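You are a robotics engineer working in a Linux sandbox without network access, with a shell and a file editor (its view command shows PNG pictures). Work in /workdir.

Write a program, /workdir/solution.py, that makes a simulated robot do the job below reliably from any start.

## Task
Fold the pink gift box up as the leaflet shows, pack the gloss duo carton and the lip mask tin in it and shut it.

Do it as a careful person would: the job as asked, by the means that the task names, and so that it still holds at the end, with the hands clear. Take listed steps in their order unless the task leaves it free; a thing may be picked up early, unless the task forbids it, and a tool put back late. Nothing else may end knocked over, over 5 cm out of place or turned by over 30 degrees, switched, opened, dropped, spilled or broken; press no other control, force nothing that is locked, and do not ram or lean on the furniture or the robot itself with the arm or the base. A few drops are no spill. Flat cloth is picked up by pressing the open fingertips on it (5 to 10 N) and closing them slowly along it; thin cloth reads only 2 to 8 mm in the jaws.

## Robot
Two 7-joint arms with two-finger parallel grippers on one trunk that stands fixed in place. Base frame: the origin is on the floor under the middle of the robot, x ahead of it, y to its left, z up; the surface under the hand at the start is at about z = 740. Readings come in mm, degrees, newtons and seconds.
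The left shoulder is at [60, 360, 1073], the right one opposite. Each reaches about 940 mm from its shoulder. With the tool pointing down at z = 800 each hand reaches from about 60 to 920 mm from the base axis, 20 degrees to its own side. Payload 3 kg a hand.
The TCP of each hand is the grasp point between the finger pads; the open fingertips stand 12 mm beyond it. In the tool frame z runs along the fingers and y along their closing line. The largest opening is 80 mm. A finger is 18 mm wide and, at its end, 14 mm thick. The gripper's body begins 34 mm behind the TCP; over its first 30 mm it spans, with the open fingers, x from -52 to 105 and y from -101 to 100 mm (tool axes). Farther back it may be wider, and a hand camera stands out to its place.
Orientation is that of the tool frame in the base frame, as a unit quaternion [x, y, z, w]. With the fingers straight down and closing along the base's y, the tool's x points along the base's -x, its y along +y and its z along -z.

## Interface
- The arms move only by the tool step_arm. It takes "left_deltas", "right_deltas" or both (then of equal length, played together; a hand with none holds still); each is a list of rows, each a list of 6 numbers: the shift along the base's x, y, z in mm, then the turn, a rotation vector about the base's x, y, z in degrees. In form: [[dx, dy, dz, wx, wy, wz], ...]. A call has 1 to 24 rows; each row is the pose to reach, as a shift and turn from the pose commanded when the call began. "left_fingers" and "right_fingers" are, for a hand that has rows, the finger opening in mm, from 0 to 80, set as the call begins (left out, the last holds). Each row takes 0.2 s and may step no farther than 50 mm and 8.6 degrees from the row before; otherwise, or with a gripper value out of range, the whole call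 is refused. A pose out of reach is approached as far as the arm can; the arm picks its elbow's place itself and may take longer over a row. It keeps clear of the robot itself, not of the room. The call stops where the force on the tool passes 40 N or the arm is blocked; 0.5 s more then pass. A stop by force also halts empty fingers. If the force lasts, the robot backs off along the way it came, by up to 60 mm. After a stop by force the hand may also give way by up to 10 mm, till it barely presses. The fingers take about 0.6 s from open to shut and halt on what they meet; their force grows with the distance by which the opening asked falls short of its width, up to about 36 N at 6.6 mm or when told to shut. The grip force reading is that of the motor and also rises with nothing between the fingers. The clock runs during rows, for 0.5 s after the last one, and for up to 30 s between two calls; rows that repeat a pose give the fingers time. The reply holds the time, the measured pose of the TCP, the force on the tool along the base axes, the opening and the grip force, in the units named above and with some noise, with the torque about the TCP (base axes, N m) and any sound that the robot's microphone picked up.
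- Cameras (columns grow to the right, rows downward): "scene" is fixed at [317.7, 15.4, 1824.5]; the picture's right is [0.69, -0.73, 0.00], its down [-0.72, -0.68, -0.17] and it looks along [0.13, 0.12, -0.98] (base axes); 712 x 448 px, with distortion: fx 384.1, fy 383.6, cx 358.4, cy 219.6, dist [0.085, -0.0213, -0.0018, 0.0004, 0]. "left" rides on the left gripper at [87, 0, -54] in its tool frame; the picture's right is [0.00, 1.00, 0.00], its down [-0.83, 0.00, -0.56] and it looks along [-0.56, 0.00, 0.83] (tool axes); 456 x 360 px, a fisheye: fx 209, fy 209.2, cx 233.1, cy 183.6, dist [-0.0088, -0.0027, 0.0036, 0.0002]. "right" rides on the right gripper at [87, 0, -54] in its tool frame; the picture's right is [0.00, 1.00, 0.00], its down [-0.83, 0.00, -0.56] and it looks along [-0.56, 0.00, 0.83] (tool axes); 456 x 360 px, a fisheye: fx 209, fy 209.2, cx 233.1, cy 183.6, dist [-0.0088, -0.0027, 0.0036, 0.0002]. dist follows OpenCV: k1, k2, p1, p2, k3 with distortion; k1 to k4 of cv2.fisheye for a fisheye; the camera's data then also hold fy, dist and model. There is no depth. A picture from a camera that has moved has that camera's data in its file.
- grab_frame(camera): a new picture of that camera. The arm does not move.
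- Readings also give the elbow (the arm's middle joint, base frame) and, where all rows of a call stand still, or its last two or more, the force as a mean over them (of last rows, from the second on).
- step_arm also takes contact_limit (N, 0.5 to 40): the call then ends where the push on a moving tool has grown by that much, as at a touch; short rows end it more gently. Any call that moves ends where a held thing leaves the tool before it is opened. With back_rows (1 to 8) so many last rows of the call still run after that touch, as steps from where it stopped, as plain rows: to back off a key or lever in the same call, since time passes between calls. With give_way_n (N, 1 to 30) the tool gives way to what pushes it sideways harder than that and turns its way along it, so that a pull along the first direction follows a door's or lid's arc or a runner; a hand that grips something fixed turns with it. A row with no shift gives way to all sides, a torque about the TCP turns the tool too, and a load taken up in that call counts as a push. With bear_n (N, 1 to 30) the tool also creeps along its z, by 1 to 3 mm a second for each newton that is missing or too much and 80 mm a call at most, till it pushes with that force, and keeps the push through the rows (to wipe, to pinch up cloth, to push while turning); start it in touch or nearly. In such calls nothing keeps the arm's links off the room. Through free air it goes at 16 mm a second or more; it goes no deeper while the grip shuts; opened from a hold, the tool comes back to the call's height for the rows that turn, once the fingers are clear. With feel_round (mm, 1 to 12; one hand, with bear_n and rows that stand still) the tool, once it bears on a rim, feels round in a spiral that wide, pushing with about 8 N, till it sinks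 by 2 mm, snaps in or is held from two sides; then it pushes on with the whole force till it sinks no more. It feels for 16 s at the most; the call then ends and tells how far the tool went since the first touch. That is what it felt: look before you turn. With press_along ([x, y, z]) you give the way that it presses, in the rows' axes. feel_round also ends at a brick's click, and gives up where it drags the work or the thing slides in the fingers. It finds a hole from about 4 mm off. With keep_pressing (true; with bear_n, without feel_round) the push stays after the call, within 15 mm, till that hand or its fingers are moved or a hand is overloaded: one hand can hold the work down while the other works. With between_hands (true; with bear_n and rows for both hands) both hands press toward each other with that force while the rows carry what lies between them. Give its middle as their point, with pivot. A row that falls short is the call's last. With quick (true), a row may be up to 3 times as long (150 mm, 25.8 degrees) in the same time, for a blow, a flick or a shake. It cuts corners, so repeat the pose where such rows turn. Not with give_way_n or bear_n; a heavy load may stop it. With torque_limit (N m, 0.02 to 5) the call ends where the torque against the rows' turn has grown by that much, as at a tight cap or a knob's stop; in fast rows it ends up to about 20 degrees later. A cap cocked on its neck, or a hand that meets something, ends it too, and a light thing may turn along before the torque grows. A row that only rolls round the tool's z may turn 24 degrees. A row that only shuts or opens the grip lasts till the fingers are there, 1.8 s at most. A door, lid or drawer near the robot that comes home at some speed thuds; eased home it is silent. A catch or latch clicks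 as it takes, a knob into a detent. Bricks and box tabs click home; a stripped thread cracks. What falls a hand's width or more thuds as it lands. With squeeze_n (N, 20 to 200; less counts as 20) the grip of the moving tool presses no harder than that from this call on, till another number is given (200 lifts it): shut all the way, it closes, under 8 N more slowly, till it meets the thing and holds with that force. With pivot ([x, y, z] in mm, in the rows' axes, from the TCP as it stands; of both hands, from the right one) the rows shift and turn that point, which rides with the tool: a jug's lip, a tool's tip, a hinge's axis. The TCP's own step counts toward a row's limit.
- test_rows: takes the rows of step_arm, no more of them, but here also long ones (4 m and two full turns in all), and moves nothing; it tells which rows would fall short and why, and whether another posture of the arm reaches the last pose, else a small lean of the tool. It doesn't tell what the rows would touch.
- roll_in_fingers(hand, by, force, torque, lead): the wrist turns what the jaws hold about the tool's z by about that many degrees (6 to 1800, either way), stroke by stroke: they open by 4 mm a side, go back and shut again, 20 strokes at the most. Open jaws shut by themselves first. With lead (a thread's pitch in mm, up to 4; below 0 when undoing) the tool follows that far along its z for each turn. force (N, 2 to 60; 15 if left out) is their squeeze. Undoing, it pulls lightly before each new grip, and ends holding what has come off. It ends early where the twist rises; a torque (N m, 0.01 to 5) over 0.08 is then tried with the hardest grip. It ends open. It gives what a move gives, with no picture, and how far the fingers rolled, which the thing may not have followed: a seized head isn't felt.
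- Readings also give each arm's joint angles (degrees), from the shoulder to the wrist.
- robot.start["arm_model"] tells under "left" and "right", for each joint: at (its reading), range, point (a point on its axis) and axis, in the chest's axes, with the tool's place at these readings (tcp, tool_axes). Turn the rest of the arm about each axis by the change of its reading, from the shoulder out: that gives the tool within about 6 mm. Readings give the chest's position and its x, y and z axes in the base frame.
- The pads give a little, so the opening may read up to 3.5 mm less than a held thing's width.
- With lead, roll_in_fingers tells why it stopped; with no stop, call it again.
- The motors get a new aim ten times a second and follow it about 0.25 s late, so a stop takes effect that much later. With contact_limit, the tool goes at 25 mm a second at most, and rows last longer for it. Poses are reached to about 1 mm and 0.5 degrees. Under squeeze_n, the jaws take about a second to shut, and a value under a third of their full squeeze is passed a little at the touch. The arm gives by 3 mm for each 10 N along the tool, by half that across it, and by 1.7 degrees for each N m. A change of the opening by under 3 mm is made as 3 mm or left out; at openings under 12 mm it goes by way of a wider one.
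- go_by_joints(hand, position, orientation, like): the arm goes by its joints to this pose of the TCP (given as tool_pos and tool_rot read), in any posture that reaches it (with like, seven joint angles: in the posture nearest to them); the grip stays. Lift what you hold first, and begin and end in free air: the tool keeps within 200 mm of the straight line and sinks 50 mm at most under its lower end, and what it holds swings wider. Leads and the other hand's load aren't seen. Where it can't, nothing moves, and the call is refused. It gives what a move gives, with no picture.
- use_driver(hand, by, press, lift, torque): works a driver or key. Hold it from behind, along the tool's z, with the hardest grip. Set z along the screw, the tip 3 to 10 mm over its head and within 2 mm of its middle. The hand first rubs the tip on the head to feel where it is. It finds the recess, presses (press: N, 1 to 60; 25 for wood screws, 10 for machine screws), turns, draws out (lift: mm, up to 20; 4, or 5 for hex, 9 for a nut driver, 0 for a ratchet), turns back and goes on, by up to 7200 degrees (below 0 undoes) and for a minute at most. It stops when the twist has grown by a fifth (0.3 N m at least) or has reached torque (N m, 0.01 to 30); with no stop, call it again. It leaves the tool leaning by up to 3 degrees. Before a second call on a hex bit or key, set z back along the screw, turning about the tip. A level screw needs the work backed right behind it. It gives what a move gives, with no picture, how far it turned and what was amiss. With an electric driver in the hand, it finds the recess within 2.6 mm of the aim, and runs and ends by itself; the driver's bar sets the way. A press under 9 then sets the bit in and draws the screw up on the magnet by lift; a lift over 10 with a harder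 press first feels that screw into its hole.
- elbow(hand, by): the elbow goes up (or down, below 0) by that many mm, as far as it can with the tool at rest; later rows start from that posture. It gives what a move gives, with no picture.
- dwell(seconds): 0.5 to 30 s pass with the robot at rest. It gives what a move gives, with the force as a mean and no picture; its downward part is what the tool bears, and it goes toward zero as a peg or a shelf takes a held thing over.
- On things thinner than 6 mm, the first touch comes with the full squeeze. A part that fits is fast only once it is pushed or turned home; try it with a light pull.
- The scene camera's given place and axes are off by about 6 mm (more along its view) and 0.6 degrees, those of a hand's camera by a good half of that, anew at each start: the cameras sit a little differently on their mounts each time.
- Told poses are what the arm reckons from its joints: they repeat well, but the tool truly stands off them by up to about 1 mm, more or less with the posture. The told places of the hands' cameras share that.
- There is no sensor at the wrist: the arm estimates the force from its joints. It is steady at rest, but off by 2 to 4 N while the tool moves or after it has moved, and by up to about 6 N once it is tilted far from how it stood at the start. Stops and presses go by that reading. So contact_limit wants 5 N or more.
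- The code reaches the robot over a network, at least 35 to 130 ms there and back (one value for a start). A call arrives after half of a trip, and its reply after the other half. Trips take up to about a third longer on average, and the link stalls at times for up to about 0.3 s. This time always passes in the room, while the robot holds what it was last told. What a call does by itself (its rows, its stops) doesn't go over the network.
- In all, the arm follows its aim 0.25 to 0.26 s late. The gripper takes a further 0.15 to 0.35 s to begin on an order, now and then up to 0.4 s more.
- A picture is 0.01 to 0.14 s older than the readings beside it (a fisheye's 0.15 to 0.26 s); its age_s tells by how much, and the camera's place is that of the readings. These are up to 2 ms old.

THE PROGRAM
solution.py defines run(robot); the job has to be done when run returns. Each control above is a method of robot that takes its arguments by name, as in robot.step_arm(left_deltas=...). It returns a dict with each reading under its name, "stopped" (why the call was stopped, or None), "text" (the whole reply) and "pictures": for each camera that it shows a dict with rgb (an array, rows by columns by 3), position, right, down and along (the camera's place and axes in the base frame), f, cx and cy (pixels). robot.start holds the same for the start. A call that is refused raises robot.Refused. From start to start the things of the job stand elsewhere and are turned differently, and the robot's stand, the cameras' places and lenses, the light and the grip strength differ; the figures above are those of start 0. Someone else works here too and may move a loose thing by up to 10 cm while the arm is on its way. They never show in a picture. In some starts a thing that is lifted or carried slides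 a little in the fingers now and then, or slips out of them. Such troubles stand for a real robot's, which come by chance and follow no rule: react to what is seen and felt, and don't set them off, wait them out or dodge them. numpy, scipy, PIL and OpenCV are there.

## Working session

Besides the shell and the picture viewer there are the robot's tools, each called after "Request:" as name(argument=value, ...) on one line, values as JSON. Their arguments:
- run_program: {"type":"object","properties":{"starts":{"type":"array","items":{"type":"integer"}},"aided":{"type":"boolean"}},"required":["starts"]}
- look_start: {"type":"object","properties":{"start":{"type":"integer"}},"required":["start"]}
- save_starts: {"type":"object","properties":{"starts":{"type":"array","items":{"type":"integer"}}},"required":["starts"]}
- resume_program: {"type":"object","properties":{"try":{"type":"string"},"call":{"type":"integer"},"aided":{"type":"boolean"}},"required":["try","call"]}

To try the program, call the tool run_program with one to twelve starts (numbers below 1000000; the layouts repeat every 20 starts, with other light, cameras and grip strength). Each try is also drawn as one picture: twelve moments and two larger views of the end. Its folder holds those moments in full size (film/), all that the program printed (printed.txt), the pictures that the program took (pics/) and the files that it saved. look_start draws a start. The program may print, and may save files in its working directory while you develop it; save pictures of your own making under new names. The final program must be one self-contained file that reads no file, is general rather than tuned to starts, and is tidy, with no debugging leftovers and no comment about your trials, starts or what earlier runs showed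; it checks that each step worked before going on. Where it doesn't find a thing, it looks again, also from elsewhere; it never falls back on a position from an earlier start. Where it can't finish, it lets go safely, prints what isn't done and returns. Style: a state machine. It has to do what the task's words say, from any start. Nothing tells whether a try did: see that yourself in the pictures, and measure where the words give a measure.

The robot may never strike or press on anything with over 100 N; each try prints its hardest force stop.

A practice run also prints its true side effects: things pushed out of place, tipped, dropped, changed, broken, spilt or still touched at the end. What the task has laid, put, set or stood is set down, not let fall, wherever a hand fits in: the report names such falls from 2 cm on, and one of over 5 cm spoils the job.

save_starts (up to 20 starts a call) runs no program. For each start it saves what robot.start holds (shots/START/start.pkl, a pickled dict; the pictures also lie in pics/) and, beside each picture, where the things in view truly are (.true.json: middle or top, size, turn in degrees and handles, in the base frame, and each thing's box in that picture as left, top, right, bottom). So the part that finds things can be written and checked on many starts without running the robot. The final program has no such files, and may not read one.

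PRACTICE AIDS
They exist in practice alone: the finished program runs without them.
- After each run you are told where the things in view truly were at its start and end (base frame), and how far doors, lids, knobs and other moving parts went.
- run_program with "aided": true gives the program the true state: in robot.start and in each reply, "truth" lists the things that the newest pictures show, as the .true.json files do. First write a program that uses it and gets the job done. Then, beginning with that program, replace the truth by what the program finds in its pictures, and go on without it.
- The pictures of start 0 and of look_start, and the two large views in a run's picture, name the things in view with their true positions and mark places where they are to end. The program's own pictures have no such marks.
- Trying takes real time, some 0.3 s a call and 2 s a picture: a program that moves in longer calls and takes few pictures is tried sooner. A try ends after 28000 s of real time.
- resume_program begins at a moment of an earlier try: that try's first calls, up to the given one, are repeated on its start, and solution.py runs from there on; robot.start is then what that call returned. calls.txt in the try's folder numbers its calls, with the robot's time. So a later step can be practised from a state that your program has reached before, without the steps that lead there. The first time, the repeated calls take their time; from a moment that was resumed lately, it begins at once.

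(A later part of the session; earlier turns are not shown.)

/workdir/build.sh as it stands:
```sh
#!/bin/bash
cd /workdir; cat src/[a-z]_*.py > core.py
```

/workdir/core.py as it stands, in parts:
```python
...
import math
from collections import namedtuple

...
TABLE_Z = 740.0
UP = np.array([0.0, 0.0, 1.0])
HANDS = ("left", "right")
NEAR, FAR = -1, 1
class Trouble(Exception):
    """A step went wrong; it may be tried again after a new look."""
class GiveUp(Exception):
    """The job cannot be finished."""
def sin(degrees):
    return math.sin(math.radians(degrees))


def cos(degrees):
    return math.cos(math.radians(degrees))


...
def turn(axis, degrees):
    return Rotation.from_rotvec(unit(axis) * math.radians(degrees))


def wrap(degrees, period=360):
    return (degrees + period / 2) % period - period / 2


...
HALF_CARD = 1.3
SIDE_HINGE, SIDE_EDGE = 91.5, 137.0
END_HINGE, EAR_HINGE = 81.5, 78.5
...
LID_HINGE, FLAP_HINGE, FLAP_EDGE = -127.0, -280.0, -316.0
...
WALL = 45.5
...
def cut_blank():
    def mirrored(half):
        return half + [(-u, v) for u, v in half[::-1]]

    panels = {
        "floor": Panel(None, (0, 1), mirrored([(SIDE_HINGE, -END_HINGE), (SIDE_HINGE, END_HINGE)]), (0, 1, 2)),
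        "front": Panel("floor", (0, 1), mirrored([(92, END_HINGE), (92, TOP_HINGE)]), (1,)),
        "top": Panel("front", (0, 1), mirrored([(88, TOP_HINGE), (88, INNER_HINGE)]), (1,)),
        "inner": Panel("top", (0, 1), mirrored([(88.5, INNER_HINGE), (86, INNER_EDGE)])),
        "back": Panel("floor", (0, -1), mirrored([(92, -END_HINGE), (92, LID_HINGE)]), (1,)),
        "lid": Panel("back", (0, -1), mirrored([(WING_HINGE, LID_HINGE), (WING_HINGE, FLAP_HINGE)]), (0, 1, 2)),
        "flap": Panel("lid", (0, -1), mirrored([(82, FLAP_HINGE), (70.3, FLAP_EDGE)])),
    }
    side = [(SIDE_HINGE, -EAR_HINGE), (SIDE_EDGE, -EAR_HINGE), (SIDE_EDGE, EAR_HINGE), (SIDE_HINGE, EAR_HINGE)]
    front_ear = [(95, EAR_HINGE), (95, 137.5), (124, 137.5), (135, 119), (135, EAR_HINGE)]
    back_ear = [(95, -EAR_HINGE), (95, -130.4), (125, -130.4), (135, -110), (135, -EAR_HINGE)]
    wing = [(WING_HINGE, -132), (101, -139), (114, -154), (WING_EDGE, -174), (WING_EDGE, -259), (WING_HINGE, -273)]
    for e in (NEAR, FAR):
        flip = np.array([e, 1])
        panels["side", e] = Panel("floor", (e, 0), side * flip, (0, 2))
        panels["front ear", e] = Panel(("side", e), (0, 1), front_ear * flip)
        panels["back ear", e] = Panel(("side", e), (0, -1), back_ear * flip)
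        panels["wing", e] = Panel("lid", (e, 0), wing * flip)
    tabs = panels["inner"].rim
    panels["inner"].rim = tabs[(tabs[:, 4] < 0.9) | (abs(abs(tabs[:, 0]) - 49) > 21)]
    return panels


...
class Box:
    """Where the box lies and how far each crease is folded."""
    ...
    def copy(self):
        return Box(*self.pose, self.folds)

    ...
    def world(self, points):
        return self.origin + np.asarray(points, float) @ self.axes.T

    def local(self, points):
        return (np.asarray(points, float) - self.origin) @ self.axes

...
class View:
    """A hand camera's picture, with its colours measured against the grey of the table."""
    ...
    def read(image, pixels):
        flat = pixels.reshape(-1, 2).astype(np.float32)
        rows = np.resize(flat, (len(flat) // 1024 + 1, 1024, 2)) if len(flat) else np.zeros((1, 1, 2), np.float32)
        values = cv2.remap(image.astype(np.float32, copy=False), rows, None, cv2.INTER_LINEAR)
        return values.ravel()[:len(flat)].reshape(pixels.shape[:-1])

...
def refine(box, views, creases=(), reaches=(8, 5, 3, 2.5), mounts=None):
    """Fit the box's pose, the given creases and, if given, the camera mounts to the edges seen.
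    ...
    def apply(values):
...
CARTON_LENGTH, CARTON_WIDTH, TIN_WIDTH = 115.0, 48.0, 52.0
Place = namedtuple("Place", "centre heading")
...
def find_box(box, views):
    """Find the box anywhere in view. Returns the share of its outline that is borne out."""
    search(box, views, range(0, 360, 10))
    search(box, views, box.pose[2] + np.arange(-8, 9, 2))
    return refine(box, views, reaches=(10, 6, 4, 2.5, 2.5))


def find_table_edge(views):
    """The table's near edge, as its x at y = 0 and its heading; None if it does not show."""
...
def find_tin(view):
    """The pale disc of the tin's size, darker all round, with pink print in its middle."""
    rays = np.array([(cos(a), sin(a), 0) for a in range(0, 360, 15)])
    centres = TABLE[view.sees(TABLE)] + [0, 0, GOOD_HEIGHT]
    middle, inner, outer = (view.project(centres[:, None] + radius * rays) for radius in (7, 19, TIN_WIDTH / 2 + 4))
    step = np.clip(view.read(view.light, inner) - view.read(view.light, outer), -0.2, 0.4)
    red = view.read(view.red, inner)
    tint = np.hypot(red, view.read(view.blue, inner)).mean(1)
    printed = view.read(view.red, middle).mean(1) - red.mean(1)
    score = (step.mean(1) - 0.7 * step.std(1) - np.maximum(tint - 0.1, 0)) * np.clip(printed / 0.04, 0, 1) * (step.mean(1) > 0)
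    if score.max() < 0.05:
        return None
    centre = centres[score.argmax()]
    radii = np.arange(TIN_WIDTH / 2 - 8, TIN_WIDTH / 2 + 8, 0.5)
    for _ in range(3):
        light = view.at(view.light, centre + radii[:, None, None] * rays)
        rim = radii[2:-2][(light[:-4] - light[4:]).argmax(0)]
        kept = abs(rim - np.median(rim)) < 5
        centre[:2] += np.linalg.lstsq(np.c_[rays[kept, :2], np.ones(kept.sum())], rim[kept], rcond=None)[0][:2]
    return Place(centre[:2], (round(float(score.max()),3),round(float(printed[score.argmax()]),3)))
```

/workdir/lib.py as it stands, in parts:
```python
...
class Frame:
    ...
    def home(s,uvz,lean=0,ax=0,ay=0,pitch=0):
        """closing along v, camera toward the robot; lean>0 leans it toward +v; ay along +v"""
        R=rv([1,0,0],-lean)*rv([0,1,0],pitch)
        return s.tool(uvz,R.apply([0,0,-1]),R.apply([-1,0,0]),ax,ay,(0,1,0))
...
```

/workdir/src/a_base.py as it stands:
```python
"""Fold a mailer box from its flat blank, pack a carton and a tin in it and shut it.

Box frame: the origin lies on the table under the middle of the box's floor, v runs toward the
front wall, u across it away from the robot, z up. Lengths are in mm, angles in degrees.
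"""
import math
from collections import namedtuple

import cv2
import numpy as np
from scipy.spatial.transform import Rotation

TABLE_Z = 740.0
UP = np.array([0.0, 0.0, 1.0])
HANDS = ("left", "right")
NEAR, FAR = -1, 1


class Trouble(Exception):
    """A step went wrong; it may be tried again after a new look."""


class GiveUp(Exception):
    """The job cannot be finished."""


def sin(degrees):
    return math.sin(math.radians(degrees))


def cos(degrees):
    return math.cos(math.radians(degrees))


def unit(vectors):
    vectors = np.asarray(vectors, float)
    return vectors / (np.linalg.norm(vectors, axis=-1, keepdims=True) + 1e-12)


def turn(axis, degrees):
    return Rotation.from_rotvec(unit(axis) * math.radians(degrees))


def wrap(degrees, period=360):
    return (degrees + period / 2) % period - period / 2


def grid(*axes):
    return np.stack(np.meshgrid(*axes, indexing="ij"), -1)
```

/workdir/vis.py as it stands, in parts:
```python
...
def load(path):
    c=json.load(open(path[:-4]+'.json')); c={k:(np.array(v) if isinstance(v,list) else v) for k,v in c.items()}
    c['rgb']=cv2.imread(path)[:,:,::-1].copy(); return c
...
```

```bash
cd /workdir; python3 - <<'E'
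s=open('src/d_find.py').read()
s=s.replace("if score.max() < 0.05:","if score.max() < 0.11:").replace("return Place(centre[:2], (round(float(score.max()),3),round(float(printed[score.argmax()]),3)))","return Place(centre[:2], None)")
s=s.replace("""    score = (step.mean(1) - 0.7 * step.std(1) - np.maximum(tint - 0.1, 0)) * np.clip(printed / 0.04, 0, 1) * (step.mean(1) > 0)
""","""    score = (step.mean(1) - 0.7 * step.std(1) - np.maximum(tint - 0.1, 0)) * np.clip(printed / 0.04, 0, 1)
""")
open('src/d_find.py','w').write(s)
E
cat > src/e_arms.py <<'E'


# ---------------------------------------------------------------- the arms

FINGERTIP = 12.0
CAMERA_PLACE, CAMERA_TILT = np.array([87.0, 0.0, -54.0]), 34.2

Pose = namedtuple("Pose", "position rotation")


def oriented(z, x):
    return Rotation.from_matrix(np.column_stack([x, np.cross(z, x), z]))


def camera_at(eye, ahead, tilt):
    """The tool pose that has the camera look down from the eye, tilted ahead, where the fingers are."""
    ahead, tilt = np.asarray(ahead, float), tilt - CAMERA_TILT
    rotation = oriented(ahead * sin(tilt) - UP * cos(tilt), -ahead * cos(tilt) - UP * sin(tilt))
    return Pose(eye - rotation.apply(CAMERA_PLACE), rotation)


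def shifted(pose, shift):
    return Pose(pose.position + shift, pose.rotation)


def rows_along(start, way, step, twist):
    rows = []
    for goal in way:
        shift, spin = goal.position - start.position, (goal.rotation * start.rotation.inv()).as_rotvec()
        count = math.ceil(max(1, np.linalg.norm(shift) / step, math.degrees(np.linalg.norm(spin)) / twist))
        rows += [Pose(start.position + shift * k / count, Rotation.from_rotvec(spin * k / count) * start.rotation)
                 for k in range(1, count + 1)]
        start = goal
    return rows


class Arms:
    """Moves the hands along lists of poses and keeps the latest readings."""

    def __init__(self, robot):
        self.robot, self.reply = robot, robot.start
        self.aims = {hand: self.pose(hand) for hand in HANDS}
        self.clicks = 0

    def pose(self, hand):
        return Pose(np.array(self.reply[f"{hand}_tool_pos"], float), Rotation.from_quat(self.reply[f"{hand}_tool_rot"]))

    def opening(self, hand):
        return self.reply[f"{hand}_gripper_width"]

    def force(self, hand):
        return np.array(self.reply[f"{hand}_force"], float)

    def call(self, control, **arguments):
        try:
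            self.reply = getattr(self.robot, control)(**arguments)
        except self.robot.Refused as refusal:
            raise Trouble(f"{control} was refused: {refusal}") from refusal
        self.clicks += self.reply["text"].count("click")

    def move(self, ways, fingers=None, step=40, twist=7.5, settle=0, **options):
        """Play each hand's way, all together. Only a move with a contact_limit may be stopped."""
        rows = {hand: rows_along(self.aims[hand], way, step, twist) for hand, way in ways.items()}
        count = max(map(len, rows.values())) + settle
        openings = {f"{hand}_fingers": opening for hand, opening in (fingers or {}).items()}
        for first in range(0, count, 24):
            deltas = {}
            for hand, poses in rows.items():
                start, part = self.aims[hand], (poses + poses[-1:] * count)[first:min(first + 24, count)]
                deltas[f"{hand}_deltas"] = [
                    np.r_[p - start.position, (r * start.rotation.inv()).as_rotvec(degrees=True)].tolist() for p, r in part]
                self.aims[hand] = part[-1]
            try:
                self.call("step_arm", **deltas, **openings, **options)
                if self.reply["stopped"]:
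                    raise Trouble(f"the arm stopped: {self.reply['stopped']}")
                if any(f"{hand} hand out of reach" in self.reply["text"] for hand in rows):
                    raise Trouble("a pose is out of reach")
            except Trouble:
                self.aims = {hand: self.pose(hand) for hand in HANDS}
                if self.reply["stopped"] and "contact_limit" in options:
                    return
                raise
            openings = {}

    def set_fingers(self, hand, opening, squeeze=200, settle=5):
        self.move({hand: [self.aims[hand]]}, {hand: opening}, settle=settle, squeeze_n=squeeze)
        return self.opening(hand)

    def lift(self, hand, height=80):
        self.move({hand: [shifted(self.aims[hand], UP * z) for z in (10, height)]})

    def wait(self, seconds):
        self.call("dwell", seconds=seconds)
E
cat > src/f_bench.py <<'E'


# ---------------------------------------------------------------- looking at the box and handling it

Good = namedtuple("Good", "name find hand length width spot heading")
GOODS = (Good("gloss duo carton", find_carton, "left", CARTON_LENGTH, CARTON_WIDTH, (0, 12), 0),
         Good("lip mask tin", find_tin, "right", TIN_WIDTH, TIN_WIDTH, (0, -44), 90))


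class Bench:
    """What the robot knows of the table, and the hand movements that the job is made of."""

    def __init__(self, robot):
        self.arms = Arms(robot)
        self.mounts = {hand: np.zeros(6) for hand in HANDS}
        self.box = Box(0, 0, 0)
        self.front, self.rear = HANDS
        self.places = {}

    def end_of(self, hand):
        return 1 if hand == self.front else -1

    def fingertips_at(self, point, along, camera_side, spot):
        axes = self.box.axes
        return Pose(self.box.world(point) - axes @ (spot + FINGERTIP * along), oriented(axes @ along, axes @ camera_side))

    def abreast(self, hand, point, lean=35, roll=0, top=-9, far=0):
        """Fingers side by side across the box, the hand leaning to its own end with the camera on top.

        The point is met by the spot of the fingertips that lies so far to the top and the far side."""
        end = self.end_of(hand)
        along, camera_side, across = turn((0, 1, 0), roll).apply(
            [(0, -end * sin(lean), -cos(lean)), (0, -end * cos(lean), sin(lean)), (1, 0, 0)])
        return self.fingertips_at(point, along, camera_side, top * camera_side + far * across)

    def in_line(self, point, lean=0, ahead=0):
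        """One finger ahead of the other along the box, the hand leaning toward the front."""
        along, across = turn((1, 0, 0), -lean).apply([(0, 0, -1), (0, 1, 0)])
        return self.fingertips_at(point, along, np.array([-1.0, 0, 0]), ahead * across)

    def look(self, hands=HANDS):
        views = []
        for hand in hands:
            self.arms.call("grab_frame", camera=hand)
            state = {h: (*self.arms.pose(h), self.arms.opening(h)) for h in HANDS}
            views.append(View(hand, self.arms.reply["pictures"][hand], state, self.mounts[hand]))
        return views

    def track(self, views, creases=()):
        """Bring the box's pose and the given creases up to date. Returns how far the box has moved."""
        before = self.box.copy()
        if fit(self.box, views, creases) < 0.5:
            self.box.pose = before.pose.copy()
            find_box(self.box, views)
            if fit(self.box, views, creases) < 0.5:
                self.box = before
                raise Trouble("the box is not to be made out")
        ends = [(0, END_HINGE, 0), (0, FLAP_HINGE, 0)]
        return np.linalg.norm(self.box.world(ends) - before.world(ends), axis=1).max()

    def inspect(self, expected=None, eyes=((40, 190), (-50, -260))):
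        """Look at the box from above with both hands and measure the creases that should have changed."""
        expected = expected or {}
        self.box.folds.update(expected)
        ways = {}
        for hand, eye in zip((self.front, self.rear), eyes):
            goal = camera_at(self.box.world((*eye, 270)), self.end_of(hand) * self.box.axes[:, 1], -11)
            rise = max(0, min(goal.position[2], TABLE_Z + 120) - self.arms.aims[hand].position[2])
            ways[hand] = [shifted(self.arms.aims[hand], UP * rise), goal]
        self.arms.move(ways, dict.fromkeys(HANDS, 80), settle=1)
        self.track(self.look(), list(expected))

    def hover(self, ways, fingers):
        """Go to the end of ways() and stay over the box, wherever a last look finds it."""
        for _ in range(4):
            self.arms.move(ways(), fingers, settle=1)
            if self.track(self.look(list(ways()))) < 8:
                return
        raise Trouble("the box keeps moving")

    def press(self, hand, pose_at, force):
        """Bear down with this force on what lies at height 0 of pose_at(height)."""
        self.arms.move({hand: [pose_at(5)]})
        idle, height = self.arms.force(hand)[2], 0.7 - force / 6
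        for _ in range(5):
            self.arms.move({hand: [pose_at(height)]}, step=3, settle=1)
            missing = force - (self.arms.force(hand)[2] - idle)
            if missing < 2.5:
                return
            height -= max(0.7, missing / 5)
        raise Trouble("the hand finds nothing to bear on")

    def hold(self, hand, u, v, force=18, lean=42, opening=60):
        """Keep a flat part of the card down on the table with the fingertips."""
        def pose_at(height):
            return self.abreast(hand, (u, v, 2 * HALF_CARD + height), lean)

        self.hover(lambda: {hand: [pose_at(75)]}, {hand: opening})
        self.press(hand, pose_at, force)
        self.track(self.look([hand]))

    def break_flanks(self, v, hinge, length):
        """Push in on the edges of two opposite flat panels and lift them, which breaks their creases."""
        def both(stops, **options):
            self.arms.move(ways(stops), **options)

        def ways(stops):
            return {hand: [self.abreast(hand, (e * u, v + e * apart, z), 35, e * roll, far=e * 40) for u, z, roll, apart in stops]
                    for hand, e in ((self.front, FAR), (self.rear, NEAR))}

        edge = hinge + length
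        self.hover(lambda: ways([(edge + 13, 100, 3, 60)]), dict.fromkeys(HANDS, 80))
        both([(edge + 9, 8, 3, 10)])
        both([(edge + 5, -1, 3, 10)], step=2, settle=1)
        both([(edge - 7, -1.5, 3, 10), (edge - 7, -1.5, 3, 10), (edge - 9, 4, -2, 10)], step=1.5, settle=2)
        both([(hinge - 11 + length * cos(a), length * sin(a), -2, 10) for a in range(10, 45, 5)], step=5, settle=1)
        both([(edge + 4, length * sin(40), 0, 10), (edge + 10, 70, 0, 40)], step=10)

    def fold_over(self, hand, pose_at, hinge, length, slope, angle):
        """Get a finger under a raised panel, stand it up and hold it past upright so that it sets.

        pose_at(x, z) puts the finger's pad at x, measured outward, and height z."""
        reach, rising = length - 11, []
        for a in range(20, 91, 10):
            z = min(max(5, length * sin(a) - 10), reach)
            slant = (length * sin(a) - z) * math.tan(math.radians(min(slope, 90 - a)))
            rising.append(pose_at(hinge + length * cos(a) - slant - 2 + 4 * sin(a), z))
        over = [pose_at(hinge + reach * cos(a) + 2 * sin(a), reach * sin(a) + 2 - 2 * cos(a)) for a in np.linspace(100, angle, 6)]
        self.arms.move({hand: [pose_at(hinge + length + 10, 75)]}, {hand: 60})
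        self.arms.move({hand: [pose_at(hinge + length + 8, 5)]})
        self.arms.move({hand: rising}, step=5, settle=1)
        self.arms.move({hand: over}, step=8)
        self.arms.wait(4)
        self.arms.move({hand: over[::-1] + [pose_at(hinge + 10, reach), pose_at(hinge + 24, reach)]}, step=8)
        self.arms.move({hand: [pose_at(hinge + 24, 75)]}, step=20)

    def fold_flank(self, e, v, hinge, length, angle):
        self.fold_over(self.rear, lambda u, z: self.abreast(self.rear, (e * u, v, z), 35, e * 12, far=e * 30),
                       hinge, length, 12, angle)

    def fold_ear(self, hand, e):
        """Sweep the shut fingers round a corner of the floor, so that the ear there turns inward."""
        def pose_at(a, z=30, off=16):
            point = e * (90 - 38 * sin(a) + off * cos(a)), self.end_of(hand) * (EAR_HINGE + 38 * cos(a) + off * sin(a)), z
            return self.abreast(hand, point, 30, top=0)

        over = [pose_at(a) for a in np.linspace(100, 155, 6)]
        self.arms.move({hand: [pose_at(0, 90, 30), pose_at(0, 30, 30)]}, {hand: 0})
        self.arms.move({hand: [pose_at(a) for a in range(0, 91, 10)] + over}, step=10)
        self.arms.wait(4)
        self.arms.move({hand: over[::-1] + [pose_at(90), pose_at(80), pose_at(70), pose_at(70, 90)]}, step=15)

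    def straighten_side(self, hand, e):
        stops = (124, 75), (124, 32), (105, 32), (119, 32), (119, 75)
        way = [self.abreast(hand, (e * u, self.end_of(hand) * 50, z), 30, top=0) for u, z in stops]
        self.arms.move({hand: way[:2]}, {hand: 0})
        self.arms.move({hand: way[2:3]}, step=6, settle=1)
        self.arms.move({hand: way[3:]}, step=15)

    def slip_under_lid(self, u, v, opening, shift=0):
        """Tip the tray up by its front wall, slide the rear fingers under the lid's end and set it down."""
        arms, front, rear = self.arms, self.front, self.rear
        self.hover(lambda: {front: [self.in_line((0, 78, 110))]}, {front: 40})
        arms.move({front: [self.in_line((0, 78, 28))]}, step=15)
        if not 4 < arms.set_fingers(front, 0) < 16:
            raise Trouble("the front wall is not between the fingers")
        self.box.pose[:2] += shift * self.box.axes[:2, 0]
        level, foot = self.in_line((0, 78, 28)), self.box.world((0, END_HINGE, 0))
        tip = turn(np.cross(UP, self.box.axes[:, 1]), 7)
        tipped = Pose(foot + tip.apply(level.position - foot) + UP, tip * level.rotation)
        arms.move({front: [shifted(tipped, -shift * self.box.axes[:, 0]), tipped]}, step=10, twist=2)
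        nose = [self.abreast(rear, (u, v + dv, z), 42, top=9) for dv, z in ((-30, 80), (-30, 15), (0, 14))]
        arms.move({rear: nose[:2]}, {rear: opening}, step=25)
        arms.move({rear: nose[2:]}, step=8)
        arms.move({front: [level]}, step=10, twist=2)

    def under_lid(self, angle):
        """The rear fingers under the lid while it swings up with the back wall."""
        point = 0, -END_HINGE - 185 * cos(angle) - HALF_CARD * sin(angle), 185 * sin(angle) - max(0, 14 - angle / 3)
        return self.abreast(self.rear, point, min(60, 42 + angle / 2), top=9)

    def over_good(self, place, height):
        """Fingers down, astride a good that lies along the place's heading."""
        return Pose(np.r_[place.centre, TABLE_Z + height + FINGERTIP],
                    oriented(-UP, (-cos(place.heading), -sin(place.heading), 0)))

    def find_good(self, good):
        """Look for a good from over where it was last seen, then from farther up and around."""
        arms, hand = self.arms, good.hand
        last = self.places.get(good.name, np.array([500.0, 350.0 if hand == "left" else -300.0]))
        for dx, dy, z in ((-90, 0, 240), (-130, 60, 400), (-130, -120, 420), (-40, 150, 420)):
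            arms.move({hand: [camera_at(np.r_[last + (dx, dy), TABLE_Z + z], (1, 0, 0), 25)]}, {hand: 80}, settle=1)
            place = good.find(self.look([hand])[0])
            if place:
                self.places[good.name] = place.centre
                return place
        raise Trouble(f"the {good.name} is not to be seen")

    def pick(self, good, place):
        arms, hand = self.arms, good.hand
        for _ in range(4):
            aim = Place(place.centre, place.heading or 0)
            arms.move({hand: [self.over_good(aim, 75)]}, {hand: 80}, settle=1)
            place = good.find(self.look([hand])[0])
            if not place:
                raise Trouble(f"the {good.name} is no longer under the hand")
            self.places[good.name] = place.centre
            if np.linalg.norm(place.centre - aim.centre) < 10:
                break
        heading = aim.heading + wrap((place.heading or 0) - aim.heading, 180)
        arms.move({hand: [self.over_good(Place(place.centre, heading), z) for z in (35, 6)]}, step=15)
        if abs(arms.set_fingers(hand, 0, squeeze=25, settle=8) - good.width + 2) > 5:
            raise Trouble(f"the {good.name} is not between the fingers")
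        arms.move({hand: [shifted(arms.aims[hand], UP * 12)]}, step=6)

    def put(self, good, stops, floor):
        """Carry the held good through (place, height of its underside) stops and set it down."""
        arms, hand = self.arms, good.hand
        for place, height in stops:
            arms.move({hand: [self.over_good(place, height + 6)]}, step=25, twist=6)
            self.places[good.name] = arms.pose(hand).position[:2]
        arms.move({hand: [self.over_good(place, floor + 4)]}, step=4, settle=1, contact_limit=6)
        arms.set_fingers(hand, good.width + 9)
        arms.lift(hand, 90)
E
cat > src/g_job.py <<'E'


# ---------------------------------------------------------------- the job

EDGE_MARGIN = 158.0
WORKROOM = {1: 230.0, -1: 430.0}
SURVEYS = ((370, 290, -250), (300, 150, -380), (440, 420, -120), (330, 330, -200))


class Job(Bench):
    """The state machine: each state does one step, checks it and returns the next state."""

    def __init__(self, robot):
        super().__init__(robot)
        self.station = None
        self.visits = Counter()

    def require(self, creases, least, most=180):
        for crease in creases:
            if not least <= self.box.folds[crease] <= most:
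                raise Trouble(f"the {crease} stands at {self.box.folds[crease]:.0f} degrees")

    def survey(self):
        """Find the table's edge, the blank and the goods, and set the cameras right on the blank."""
        x, *ys = SURVEYS[(self.visits["survey"] - 1) % len(SURVEYS)]
        self.arms.move({hand: [camera_at((x, y, TABLE_Z + 440), (1, 0, 0), 15)] for hand, y in zip(HANDS, ys)},
                       dict.fromkeys(HANDS, 0), settle=2)
        views = self.look()
        edge, self.box = find_table_edge(views), Box(500, 0, 90)
        if not edge or find_box(self.box, views) < 0.35:
            raise Trouble("the table's edge or the blank is not to be seen")
        for good in GOODS:
            place = good.find(views[HANDS.index(good.hand)])
            if place:
                self.places[good.name] = place.centre
        facing = 1 if self.box.axes[1, 1] > 0 else -1
        self.front, self.rear = HANDS[::facing]
        self.station = Box(*edge.centre, facing * 90 + edge.heading - 90)
        self.station.pose[:2] = self.station.world((EDGE_MARGIN, 70, 0))[:2]
        for eyes in (((-170, 110), (-170, -260)), ((40, 200), (-60, -340))):
            frame, ways = Box(*self.box.pose[:2], (self.box.pose[2] + self.station.pose[2] + 720) % 360 * 0 + self.station.pose[2]), {}
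            for hand, (u, v) in zip((self.front, self.rear), eyes):
                eye = self.box.world((0, v, 265)) + u * frame.axes[:, 0]
                ways[hand] = [camera_at(eye, frame.axes[:, 0], 30) if u < -100 else
                              camera_at(eye, self.end_of(hand) * frame.axes[:, 1], -11)]
            self.arms.move(ways, dict.fromkeys(HANDS, 80), settle=2)
            views += self.look()
        if refine(self.box, views, reaches=(10, 6, 3, 2.5, 2.5), mounts=self.mounts) < 0.85:
            raise Trouble("the pictures of the blank do not agree")
        return self.clear_goods

    def clear_goods(self):
        """Set the goods out of the room that the hands need."""
        for good in GOODS:
            place = self.find_good(good)
            v = self.station.local(np.r_[place.centre, TABLE_Z])[1]
            end, slant = self.end_of(good.hand), wrap((place.heading or 0) - self.station.pose[2], 180)
            if end * v < WORKROOM[end] + good.width / 2 + (good.length - good.width) / 2 * cos(slant):
                spot = self.station.world((-30, end * (WORKROOM[end] + good.width / 2 + 15), 0))
                self.pick(good, place)
                self.put(good, [(Place(spot[:2], 0), 12)], 0)
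                return self.clear_goods
        return self.square_up

    def square_up(self):
        """Drag the blank to lie along the table's edge, midway between the arms."""
        grips = {self.front: (0, 60), self.rear: (0, -200)}
        for _ in range(6):
            self.inspect()
            off = self.station.local(self.box.world([(*grip, 0) for grip in grips.values()])) - [(*grip, 0) for grip in grips.values()]
            if abs(off[:, 0]).max() < 8 and abs(off[:, 1]).max() < 20:
                return self.start_sides
            self.drag(grips)
        raise Trouble("the blank does not follow the fingers")

    def drag(self, grips):
        def fingers_at(hand, point, height):
            end, v = self.end_of(hand), self.station.axes[:, 1]
            along = -end * v * sin(20) - UP * cos(20)
            camera_side = -end * v * cos(20) + UP * sin(20)
            return Pose(point + UP * (2 * HALF_CARD + height) - FINGERTIP * along + 9 * camera_side, oriented(along, camera_side))

        def start(hand):
            return self.box.world((*grips[hand], 0))

        self.hover(lambda: {hand: [fingers_at(hand, start(hand), 75)] for hand in grips}, dict.fromkeys(HANDS, 0))
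        for hand in grips:
            self.press(hand, lambda height: fingers_at(hand, start(hand), height), 10)
        shifts = {hand: self.station.world((*grip, 0)) - start(hand) for hand, grip in grips.items()}
        steps = np.linspace(0, 1, 2 + int(max(map(np.linalg.norm, shifts.values())) / 10))[1:]
        self.arms.move({hand: [shifted(self.arms.aims[hand], k * shift) for k in steps] for hand, shift in shifts.items()}, settle=1)

    def start_sides(self):
        self.break_flanks(0, 91, 46)
        sides = [("side", e) for e in (NEAR, FAR)]
        self.inspect(dict.fromkeys(sides, 22))
        self.require(sides, 12)
        return self.fold_sides

    def fold_sides(self):
        sides = [("side", e) for e in (NEAR, FAR)]
        self.hold(self.front, 0, 114)
        for side in sides:
            if self.box.folds[side] < 75:
                self.fold_flank(side[1], 10, 91, 46, 157)
        self.inspect(dict.fromkeys(sides, 83))
        self.require(sides, 75)
        return self.fold_back_ears

    def fold_ears(self, kind, hand, holder, force):
        ears = [(kind, e) for e in (FAR, NEAR)]
        self.hold(holder, 0, 114 if holder == self.front else -122, force)
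        for ear in ears:
            if self.box.folds[ear] < 70:
                self.fold_ear(hand, ear[1])
                self.straighten_side(hand, ear[1])
        self.inspect({**dict.fromkeys(ears, 85), ("side", NEAR): 85, ("side", FAR): 85})
        self.require(ears, 70)

    def fold_back_ears(self):
        self.fold_ears("back ear", self.rear, self.front, 24)
        return self.fold_front_ears

    def fold_front_ears(self):
        self.fold_ears("front ear", self.front, self.rear, 24)
        return self.start_roll

    def start_roll(self):
        """Break the crease at the front wall's top by pushing in on the blank's end and lifting it."""
        def pad(v, z, lean):
            return self.in_line((0, v, z), lean, ahead=20)

        arms, front, edge = self.arms, self.front, 178
        self.hold(self.rear, 0, -122, 24)
        arms.move({front: [pad(edge + 10, 80, 5), pad(edge + 8, 8, 5)]}, {front: 40})
        arms.move({front: [pad(edge + 5, -1, 5)]}, step=2, settle=1)
        arms.move({front: [pad(edge - 5, -1, 5)]}, step=1.5, settle=1)
        arms.move({front: [pad(edge - 6.3, 3, 1)]}, step=1.5, settle=1)
        arms.move({front: [pad(123 + 48 * cos(a), 48 * sin(a), a / 3) for a in range(10, 56, 5)]}, step=5, settle=5)
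        arms.move({front: [pad(edge + 4, 34, 18), pad(edge + 15, 80, 10)]}, step=10)
        self.inspect({"top": 17, "inner": 3, "front": 0})
        return self.crease_roll

    def crease_roll(self):
        self.hold(self.rear, 0, -122, 24)
        self.fold_over(self.front, lambda v, z: self.in_line((0, v, z), 15, ahead=30), 129, 50, 15, 150)
        self.inspect({"top": 77, "inner": 5, "front": 0})
        return self.raise_front

    def raise_front(self):
        """Take the standing inner wall between the fingers and carry the front wall up by it."""
        def grip(front, inner, push=0, beyond=13):
            reach = 45 - push
            point = 0, END_HINGE + reach * cos(front) + beyond * cos(inner - 3), 1.5 + reach * sin(front) + beyond * sin(inner - 3)
            return self.in_line(point, 90 - inner)

        arms, front = self.arms, self.front
        self.hold(self.rear, 0, -122, 24)
        arms.move({front: [grip(0, 83, beyond=65)]}, {front: 40})
        arms.move({front: [grip(0, 83)]}, step=10)
        print("w", arms.set_fingers(front, 0))
        arms.move({front: [grip(0, 83, 7)]}, step=2, settle=1)
        arms.move({front: [grip(a, min(83 + a, 118), 7 - a / 15) for a in range(10, 100, 10)]}, step=4, twist=4)
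        arms.wait(2)
        arms.set_fingers(front, 80)
        arms.move({front: [self.in_line((0, 90, 75), -15), self.in_line((0, 110, 110))]}, step=15)
        self.inspect({"front": 45, "top": 60, "inner": 5})
        return self.lock_front

    def lock_front(self):
        """Push the front wall upright, roll the inner wall over the ears and pinch its tabs home."""
        def pad(v, z, lean, opening):
            return self.in_line((0, v, z), lean, ahead=opening / 2)

        arms, front = self.arms, self.front
        self.hold(self.rear, 0, -122, 24)
        arms.move({front: [pad(175, 90, 35, 50), pad(170, 32, 35, 50)]}, {front: 50}, step=20)
        arms.move({front: [pad(84, 32, 35, 50), pad(82, 33, 35, 50)]}, step=5, settle=1)
        arms.move({front: [pad(83, 34, 35, 42)]}, {front: 42}, settle=3)
        arms.move({front: [pad(83, 34, 3, 42), pad(83, 30, 0, 42), pad(83, 20, 0, 42)]}, step=3, twist=3, settle=1)
        arms.move({front: [self.in_line((0, 72, 20))]}, step=3)
        arms.set_fingers(front, 26)
        arms.move({front: [self.in_line((0, 71, 15)), self.in_line((0, 71, 6))]}, step=2, settle=1)
        arms.move({front: [self.in_line((0, 77, 6))]}, step=3)
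        print("w", arms.set_fingers(front, 0, settle=8), arms.clicks)
        arms.set_fingers(front, 40)
        self.inspect({"front": 90, "top": 84, "inner": 96, ("side", NEAR): 89, ("side", FAR): 89, ("front ear", NEAR): 90, ("front ear", FAR): 90})
        print("clicks", arms.clicks)
        return self.start_wings

    def start_wings(self):
        self.break_flanks(-210, 87, 35)
        wings = [("wing", e) for e in (NEAR, FAR)]
        self.inspect(dict.fromkeys(wings, 22))
        self.require(wings, 12)
        return self.fold_wings

    def fold_wings(self):
        wings = [("wing", e) for e in (NEAR, FAR)]
        self.hold(self.front, 0, -150, lean=33)
        for wing in wings:
            if self.box.folds[wing] < 88:
                self.fold_flank(wing[1], -240, 87, 35, 172)
        self.inspect(dict.fromkeys(wings, 94))
        self.require(wings, 88)
        return self.fold_flap

    def fold_flap(self):
        def nose(v, z):
            return self.abreast(self.rear, (-30, v, z), 42, top=9)

        arms, front, rear = self.arms, self.front, self.rear
        self.slip_under_lid(-30, -304, 0)
        arms.set_fingers(front, 40)
        arms.lift(front)
        self.press_lid()
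        arms.move({rear: [nose(FLAP_HINGE - 26 * cos(a) - 2.5 * sin(a), 26 * sin(a)) for a in np.linspace(60, 105, 5)]}, step=5)
        arms.wait(4)
        arms.move({rear: [nose(-305, 26), nose(-320, 80)]}, step=8)
        self.inspect({"flap": 56, "lid": 0, "back": 0})
        self.require(["flap"], 42, 72)
        return self.raise_back

    def press_lid(self):
        def pose_at(height):
            return self.abreast(self.front, (45, -195, 2 * HALF_CARD + height), 30)

        self.arms.move({self.front: [self.abreast(self.front, (45, -100, 110), 30), pose_at(70)]}, {self.front: 0})
        self.press(self.front, pose_at, 18)
        self.track(self.look([self.front]))

    def raise_back(self):
        arms, front, rear = self.arms, self.front, self.rear
        self.slip_under_lid(0, -268, 40, shift=55)
        arms.move({rear: [self.under_lid(a) for a in range(10, 101, 10)]}, step=15)
        arms.wait(5)
        arms.move({rear: [self.under_lid(a) for a in range(80, 29, -10)] + [self.abreast(rear, (0, -310, 80), 50, top=9)]}, step=20)
        arms.set_fingers(front, 40)
        self.inspect({"back": 42, "lid": 0}, eyes=((40, 190), (-50, -400)))
        self.require(["back"], 25)
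        return self.pack

    def pack(self):
        for good in GOODS:
            place = self.find_good(good)
            u, v, _ = self.box.local(np.r_[place.centre, TABLE_Z])
            if abs(u) < SIDE_HINGE and abs(v) < END_HINGE:
                continue
            self.pick(good, place)
            across = wrap(self.box.pose[2] - 90, 180)
            turned = across + good.heading * (1 if good.hand == "left" else -1)
            route = [(0, 150)] if v > 0 else [(-162, v), (-162, good.spot[1])]
            stops = [(point, across, 12) for point in route]
            stops += [(route[-1], across, WALL + 12), (good.spot, turned, WALL + 12), (good.spot, turned, 14)]
            self.put(good, [(Place(self.box.world((*point, 0))[:2], heading), height) for point, heading, height in stops], 2 * HALF_CARD)
            self.inspect(eyes=((40, 190), (-50, -400)))
        return self.bend_lid

    def bend_lid(self):
        """Swing the back wall up against the ears and crease the lid over it."""
        def pushing(b):
            lean = 62 - b / 3
            off = HALF_CARD + 9 * abs(sin(lean - 90 + b))
            return self.abreast(rear, (0, -END_HINGE + 130 * sin(b) - off * cos(b), WALL + 130 * cos(b) + off * sin(b)), lean, top=0)

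        def on_front_wall(height):
            return self.abreast(front, (0, 80, WALL + 0.5 + height), 65)

        arms, front, rear = self.arms, self.front, self.rear
        arms.move({front: [self.abreast(front, (0, 110, 130), 30), on_front_wall(40)]}, {front: 60})
        self.press(front, on_front_wall, 14)
        arms.move({rear: [self.abreast(rear, (0, -340, 100), 50, top=9)]}, {rear: 40})
        arms.move({rear: [self.under_lid(a) for a in range(22, 96, 8)] + [pushing(b) for b in range(12, 67, 6)]}, step=15)
        arms.wait(3)
        arms.move({rear: [pushing(b) for b in (50, 35, 20, 5, -10)] + [self.abreast(rear, (0, -170, 200), 30)]}, step=20)
        self.box.folds.update(back=49, lid=35)
        self.track(self.look(), ["back", "lid"])
        return self.shut_lid

    def shut_lid(self):
        """Bring the lid down with one finger behind the back wall, while the other hand tucks the flap in."""
        def straddle(b):
            if b < 57:
                lean, reach = np.interp(b, [10, 45, 57], [55, 38, 41]), np.interp(b, [0, 20, 45, 57], [125, 115, 76, 71])
                off = HALF_CARD + 14 * max(0, sin(90 - b - lean))
                return self.in_line((0, -END_HINGE + reach * sin(b) - off * cos(b), WALL + reach * cos(b) + off * sin(b)), -lean, ahead=40)
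            gap = HALF_CARD - 3 * cos(b) + 12.5 * sin(b)
            return self.in_line((0, -84.5, 33), b - 90 - math.degrees(math.asin(gap / 80)), ahead=-40)

        def nose(v, z, lean=58):
            return self.abreast(front, (0, v, z), lean, top=9)

        def tucking(a):
            off = HALF_CARD + 9 * abs(sin(a - 148))
            return self.abreast(front, (0, 62.3 + 24 * sin(a) - off * cos(a), 97.8 + 24 * cos(a) + off * sin(a)), 58, top=0)

        arms, front, rear = self.arms, self.front, self.rear
        arms.move({rear: [self.in_line((0, -170, 230), -30, ahead=40), self.in_line((0, -160, 165), -55, ahead=40)]}, {rear: 80})
        arms.move({rear: [straddle(b) for b in range(0, 46, 5)]}, step=12, settle=1)
        arms.move({rear: [straddle(b) for b in (50, 57, 62, 66)]}, step=8, settle=1)
        arms.move({front: [nose(76, 70, 65), nose(108, 74), nose(108, 108)]}, step=12)
        arms.move({rear: [straddle(70)]}, step=5)
        arms.move({front: [tucking(a) for a in range(115, 170, 10)] + [nose(65, 76)]}, step=5, settle=1)
        arms.move({rear: [straddle(75), straddle(79)], front: [nose(66.5, 67), nose(68.5, 66)]}, step=3, settle=1)
        arms.move({front: [nose(110, 72), nose(130, 100)]}, step=10)
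        arms.move({rear: [straddle(b) for b in (85, 90, 92)]}, step=3, settle=1)
        arms.wait(5)
        away = self.box.axes @ [0, -1, 0]
        arms.move({rear: [shifted(arms.aims[rear], 6 * away + 5 * UP), shifted(arms.aims[rear], 30 * away + 80 * UP)]}, step=15)
        self.inspect({"back": 88, "lid": 93, "flap": 85}, eyes=((40, 190), (-50, -190)))
        return None

    def recover(self):
        raise GiveUp("no recovery yet")

    def run(self, state=None):
        state = state or self.survey
        while state:
            self.visits[state.__name__] += 1
            state = self.enter(state)

    def enter(self, state):
        return state()
E
cat >> src/c_view.py <<'E'


def fit(box, views, creases=()):
    return refine(box, views, creases)
E
sed -i 's/^from collections import namedtuple/from collections import Counter, namedtuple/' src/a_base.py
cat > dev.py <<'E'
"""development wrapper: logs truth beside the estimates, stores views and states"""
import pickle, numpy as np, time, traceback
import core as C
np.set_printoptions(precision=1, suppress=True, linewidth=200)
SHORT={'front':'F','top':'T','inner':'I','back':'B','lid':'L','flap':'P','side':'s','front ear':'fe','back ear':'be','wing':'w'}
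def short(c): return SHORT[c] if isinstance(c,str) else SHORT[c[0]]+('n' if c[1]<0 else 'f')
class Proxy:
    def __init__(s,robot,n0=0):
        s.r=robot; s.n=n0; s.start=robot.start; s.Refused=robot.Refused; s.truth={}; s.note(robot.start); s.loud=False
    def note(s,r):
        for t in r.get('truth') or []: s.truth[t['name']]=t
    def __getattr__(s,name):
        f=getattr(s.r,name)
        def g(**k):
            r=f(**k); s.n+=1; s.note(r); s.last=r
            ex=[l for l in r['text'].split('\n') if not l.startswith(('clock','left_','right_','chest','left joints allow','right joints allow','stops so far'))]
            if ex and name!='grab_frame': print('   #',s.n,ex)
            if s.loud and name!='grab_frame': s.job.status()
            return r
        return g
def true_box(T):
    b=T['pink gift box']; box=C.Box(*b['centre'][:2],C.wrap(b['yaw']+270))
    far='left' if box.axes[1,1]>0 else 'right'; near='right' if far=='left' else 'left'
    for c in C.CREASES:
        if isinstance(c,str): n={'front':'front wall','top':'wall top','inner':'inner wall','back':'back wall','lid':'lid','flap':'lid flap'}[c]
        else: n=(far if c[1]>0 else near)+' '+{'wing':'lid wing'}.get(c[0],c[0])
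        box.folds[c]=T.get('pink gift box '+n,{}).get('now',0.0)
    return box
class Dev(C.Job):
    cheat=False; stop=None; log=None; loud=()
    def status(s):
        o=f'     {s.arms.robot.n}'
        r=s.arms.robot.last
        for h,t in ((s.front,'F'),(s.rear,'L')):
            p=np.array(r[h+'_tool_pos'])+C.Rotation.from_quat(r[h+'_tool_rot']).apply([0,0,12])
            o+=f" {t} {s.box.local(p).round(0)} {(np.array(r[h+'_force'])@s.box.axes).round(0)} w{r[h+'_gripper_width']:.0f}"
        print(o)
    def track(s,views,creases=(),*a,**k):
        P=s.arms.robot; aided='truth' in P.start; before=s.box.copy()
        if aided and len(views)>1 and creases: P.grab_frame(camera='scene')
        rec=dict(n=P.n,state=s.now,before=(before.pose,before.folds),creases=list(creases),mounts=dict(s.mounts),views=[(v.hand,v.picture,{h:(*s.arms.pose(h),s.arms.opening(h)) for h in C.HANDS}) for v in views])
        rec['views']=[(h,p,{a:(b[0],b[1].as_quat(),b[2]) for a,b in st.items()}) for h,p,st in rec['views']]
        s.log.append(rec)
        if aided:
            tb=true_box(P.truth); rec['truth']=(tb.pose,tb.folds)
            if s.cheat:
                s.box.folds=dict(tb.folds)
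                if np.linalg.norm(tb.pose[:2]-s.box.pose[:2])>6 or abs(C.wrap(tb.pose[2]-s.box.pose[2]))>2: s.box.pose=tb.pose.copy()
                q=C.refine(s.box,views); ends=[(0,81,0),(0,-280,0)]
                e=s.box.pose-tb.pose; e[2]=C.wrap(e[2])
                if creases or abs(e).max()>2 or q<0.6: print(f'  {P.n} q={q:.2f} err{e}',tb.pose,' '.join(f'{short(c)}={tb.folds[c]:.0f}' for c in C.CREASES if abs(tb.folds[c])>1.5 and (c in creases or abs(tb.folds[c]-before.folds[c])>3)))
                if abs(e).max()>3: s.box.pose=tb.pose.copy()
                return np.linalg.norm(s.box.world(ends)-before.world(ends),axis=1).max()
        t=time.process_time(); moved=super().track(views,creases,*a,**k)
        if aided:
            e=s.box.pose-tb.pose; e[2]=C.wrap(e[2])
            if creases or abs(e).max()>2: print(f'  {P.n} err{e} moved {moved:.0f}',' '.join(f'{short(c)}={s.box.folds[c]:.0f}/{tb.folds[c]:.0f}' for c in C.CREASES if c in creases or abs(tb.folds[c]-s.box.folds[c])>6))
        elif creases or moved>4: print(f'  {P.n} moved {moved:.0f}',' '.join(f'{short(c)}={s.box.folds[c]:.0f}' for c in creases))
        return moved
    def enter(s,state):
        P=s.arms.robot; s.now=state.__name__; P.loud=s.now in s.loud
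        if s.now==s.stop: raise SystemExit
        print(f"[{P.n}] t={s.arms.reply['clock']:.0f} {s.now}",s.box.pose)
        d={k:v for k,v in s.__dict__.items() if k not in('arms','log','stop','cheat','loud','saved')}
        s.saved[P.n]=pickle.dumps((d,{h:(a[0],a[1].as_quat()) for h,a in s.arms.aims.items()},P.truth,s.arms.clicks))
        return super().enter(state)
def run(robot,cheat=False,stop=None,resume=None,loud=(),cls=Dev,state=None):
    P=Proxy(robot,resume[1] if resume else 0); job=cls(P); P.job=job
    job.cheat,job.stop,job.loud,job.log,job.saved=cheat,stop,loud,[],{}
    first=None
    if resume:
        d,aims,P.truth,job.arms.clicks=pickle.loads(pickle.load(open(f'/workdir/runs/{resume[0]}/states.pkl','rb'))[resume[1]])
        job.__dict__.update(d); job.arms.aims={h:C.Pose(p,C.Rotation.from_quat(q)) for h,(p,q) in aims.items()}
        first=getattr(job,state or job.now); job.visits[job.now]-=1
    try: job.run(first)
    except SystemExit: pass
    except Exception: print(P.n,traceback.format_exc()[-700:])
    finally:
        pickle.dump(job.saved,open('states.pkl','wb')); pickle.dump(job.log,open('looks.pkl','wb'))
E
cat > mk.sh <<'E'
#!/bin/bash
# usage: mk.sh "args for dev.run"
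cd /workdir; ./build.sh; python3 -c "import core" || exit 1
cat > solution.py <<F
import sys
sys.path.insert(0,'/workdir')
import dev
def run(robot):
    dev.run(robot,$1)
F
E
chmod +x mk.sh; ./mk.sh "cheat=True,stop='start_sides',loud=('square_up',)"
```

```text
(no output)
```

Request:
run_program(starts=[8], aided=true)

```text
start 8: the program ran to its end; ended at 2 s after 2 calls; force stops 0; side effects: none; picture: runs/050_start8/film.png
truly, at the start (base frame, mm): pink gift box middle [497.0, -68.0, 741.0], turned 146.0 degrees; gloss duo carton middle [466.0, 305.0, 749.0], turned -9.0 degrees; pink gift box inside top [496.0, -70.0, 743.0], turned 146.0 degrees; lip mask tin middle [434.0, -423.0, 749.0], turned -82.0 degrees; pink gift box inner wall middle [584.0, 60.0, 741.0], turned to 0.0 degrees (shut 90.0, open 0.0); pink gift box wall top middle [570.0, 39.0, 741.0], turned to -0.0 degrees (shut 90.0, open 0.0); pink gift box left back ear middle [533.0, -218.0, 741.0], turned to 0.0 degrees (shut 90.0, open 0.0); pink gift box front wall middle [555.0, 18.0, 741.0], turned to -0.0 degrees (shut 90.0, open 0.0); gift box leaflet middle [826.0, -31.0, 873.0], turned -74.0 degrees; pink gift box left lid wing middle [467.0, -297.0, 741.0], turned to 0.0 degrees (shut 90.0, open 0.0); pink gift box right front ear middle [462.0, 84.0, 741.0], turned to -0.0 degrees (shut 90.0, open 0.0); pink gift box left side middle [591.0, -132.0, 741.0], turned to 0.0 degrees (shut 90.0, open 0.0); pink gift box left front ear middle [651.0, -44.0, 741.0], turned to -0.0 degrees (shut 90.0, open 0.0); pink gift box back wall middle [438.0, -155.0, 741.0], turned to -0.0 degrees (shut 90.0, open 0.0); pink gift box lid middle [382.0, -237.0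, 741.0], turned to 0.0 degrees (shut 90.0, open 0.0); pink gift box right side middle [402.0, -4.0, 741.0], turned to 0.0 degrees (shut 90.0, open 0.0)
truly, at the end (base frame, mm): pink gift box middle [497.0, -68.0, 741.0], turned 146.0 degrees; gloss duo carton middle [466.0, 305.0, 749.0], turned -9.0 degrees; pink gift box inside top [496.0, -70.0, 743.0], turned 146.0 degrees; lip mask tin middle [434.0, -423.0, 749.0], turned -82.0 degrees; pink gift box lid middle [382.0, -237.0, 741.0], turned to 0.0 degrees (shut 90.0, open 0.0); pink gift box left lid wing middle [467.0, -297.0, 741.0], turned to 0.0 degrees (shut 90.0, open 0.0); pink gift box back wall middle [438.0, -155.0, 741.0], turned to -0.0 degrees (shut 90.0, open 0.0); pink gift box left back ear middle [533.0, -218.0, 741.0], turned to 0.0 degrees (shut 90.0, open 0.0); pink gift box lid flap middle [329.0, -315.0, 741.0], turned to 0.0 degrees (shut 90.0, open 0.0); pink gift box right lid wing middle [295.0, -180.0, 741.0], turned to 0.0 degrees (shut 90.0, open 0.0); pink gift box right back ear middle [344.0, -90.0, 741.0], turned to 0.0 degrees (shut 90.0, open 0.0); pink gift box left side middle [591.0, -132.0, 741.0], turned to 0.0 degrees (shut 90.0, open 0.0); pink gift box right front ear middle [462.0, 84.0, 741.0], turned to -0.0 degrees (shut 90.0, open 0.0); pink gift box right side middle [402.0, -4.0, 741.0], turned to 0.0 degrees (shut 90.0, open 0.0)
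truly, parts that move: pink gift box inner wall turns from 90 (shut) to 0 (open) degrees: 0 at the start, 0 to 0 on the way, 0 at the end; pink gift box wall top turns from 90 (shut) to 0 (open) degrees: -0 at the start, -0 to -0 on the way, -0 at the end; pink gift box left back ear turns from 90 (shut) to 0 (open) degrees: 0 at the start, 0 to 0 on the way, 0 at the end; pink gift box front wall turns from 90 (shut) to 0 (open) degrees: -0 at the start, -0 to -0 on the way, -0 at the end; pink gift box left lid wing turns from 90 (shut) to 0 (open) degrees: 0 at the start, 0 to 0 on the way, 0 at the end; pink gift box right front ear turns from 90 (shut) to 0 (open) degrees: -0 at the start, -0 to -0 on the way, -0 at the end; pink gift box left side turns from 90 (shut) to 0 (open) degrees: 0 at the start, 0 to 0 on the way, 0 at the end; pink gift box left front ear turns from 90 (shut) to 0 (open) degrees: -0 at the start, -0 to -0 on the way, -0 at the end
[0] t=0 survey [0. 0. 0.]
2 e.py", line 1064, in run
    state = self.enter(state)
  File "/workdir/dev.py", line 66, in enter
    return super().enter(state)
           ~~~~~~~~~~~~~^^^^^^^
  File "/workdir/core.py", line 1067, in enter
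    return state()
  File "/workdir/core.py", line 772, in survey
    views = self.look()
  File "/workdir/core.py", line 565, in look
    state = {h: (*self.arms.pose(h), self.arms.opening(h)) for h in HANDS}
                  ~~~~~~~~~~~~~~^^^
  File "/workdir/core.py", line 472, in pose
    return Pose(np.array(self.reply[f"{hand}_tool_pos"], float), Rotation.from_quat(self.reply[f"{hand}_tool_rot"]))
                         ~~~~~~~~~~^^^^^^^^^^^^^^^^^^^^
KeyError: 'left_tool_pos'
```

```bash
cd /workdir; python3 - <<'E'
s=open('src/f_bench.py').read()
old=s[s.index("        views = []\n        for hand in hands:"):s.index("    def track")]
s=s.replace(old,'''        state = {hand: (*self.arms.pose(hand), self.arms.opening(hand)) for hand in HANDS}
        return [View(hand, self.arms.picture(hand), state, self.mounts[hand]) for hand in hands]

''')
open('src/f_bench.py','w').write(s)
s=open('src/e_arms.py').read()
s=s.replace('''    def call(self, control''','''    def picture(self, hand):
        return self.robot.grab_frame(camera=hand)["pictures"][hand]

    def call(self, control''')
open('src/e_arms.py','w').write(s)
s=open('dev.py').read()
s=s.replace("r=f(**k); s.n+=1; s.note(r); s.last=r","r=f(**k); s.n+=1; s.note(r)\n            if name!='grab_frame': s.last=r")
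open('dev.py','w').write(s)
E
./mk.sh "cheat=True,stop='start_sides',loud=('square_up',)"
```

```text
(no output)
```

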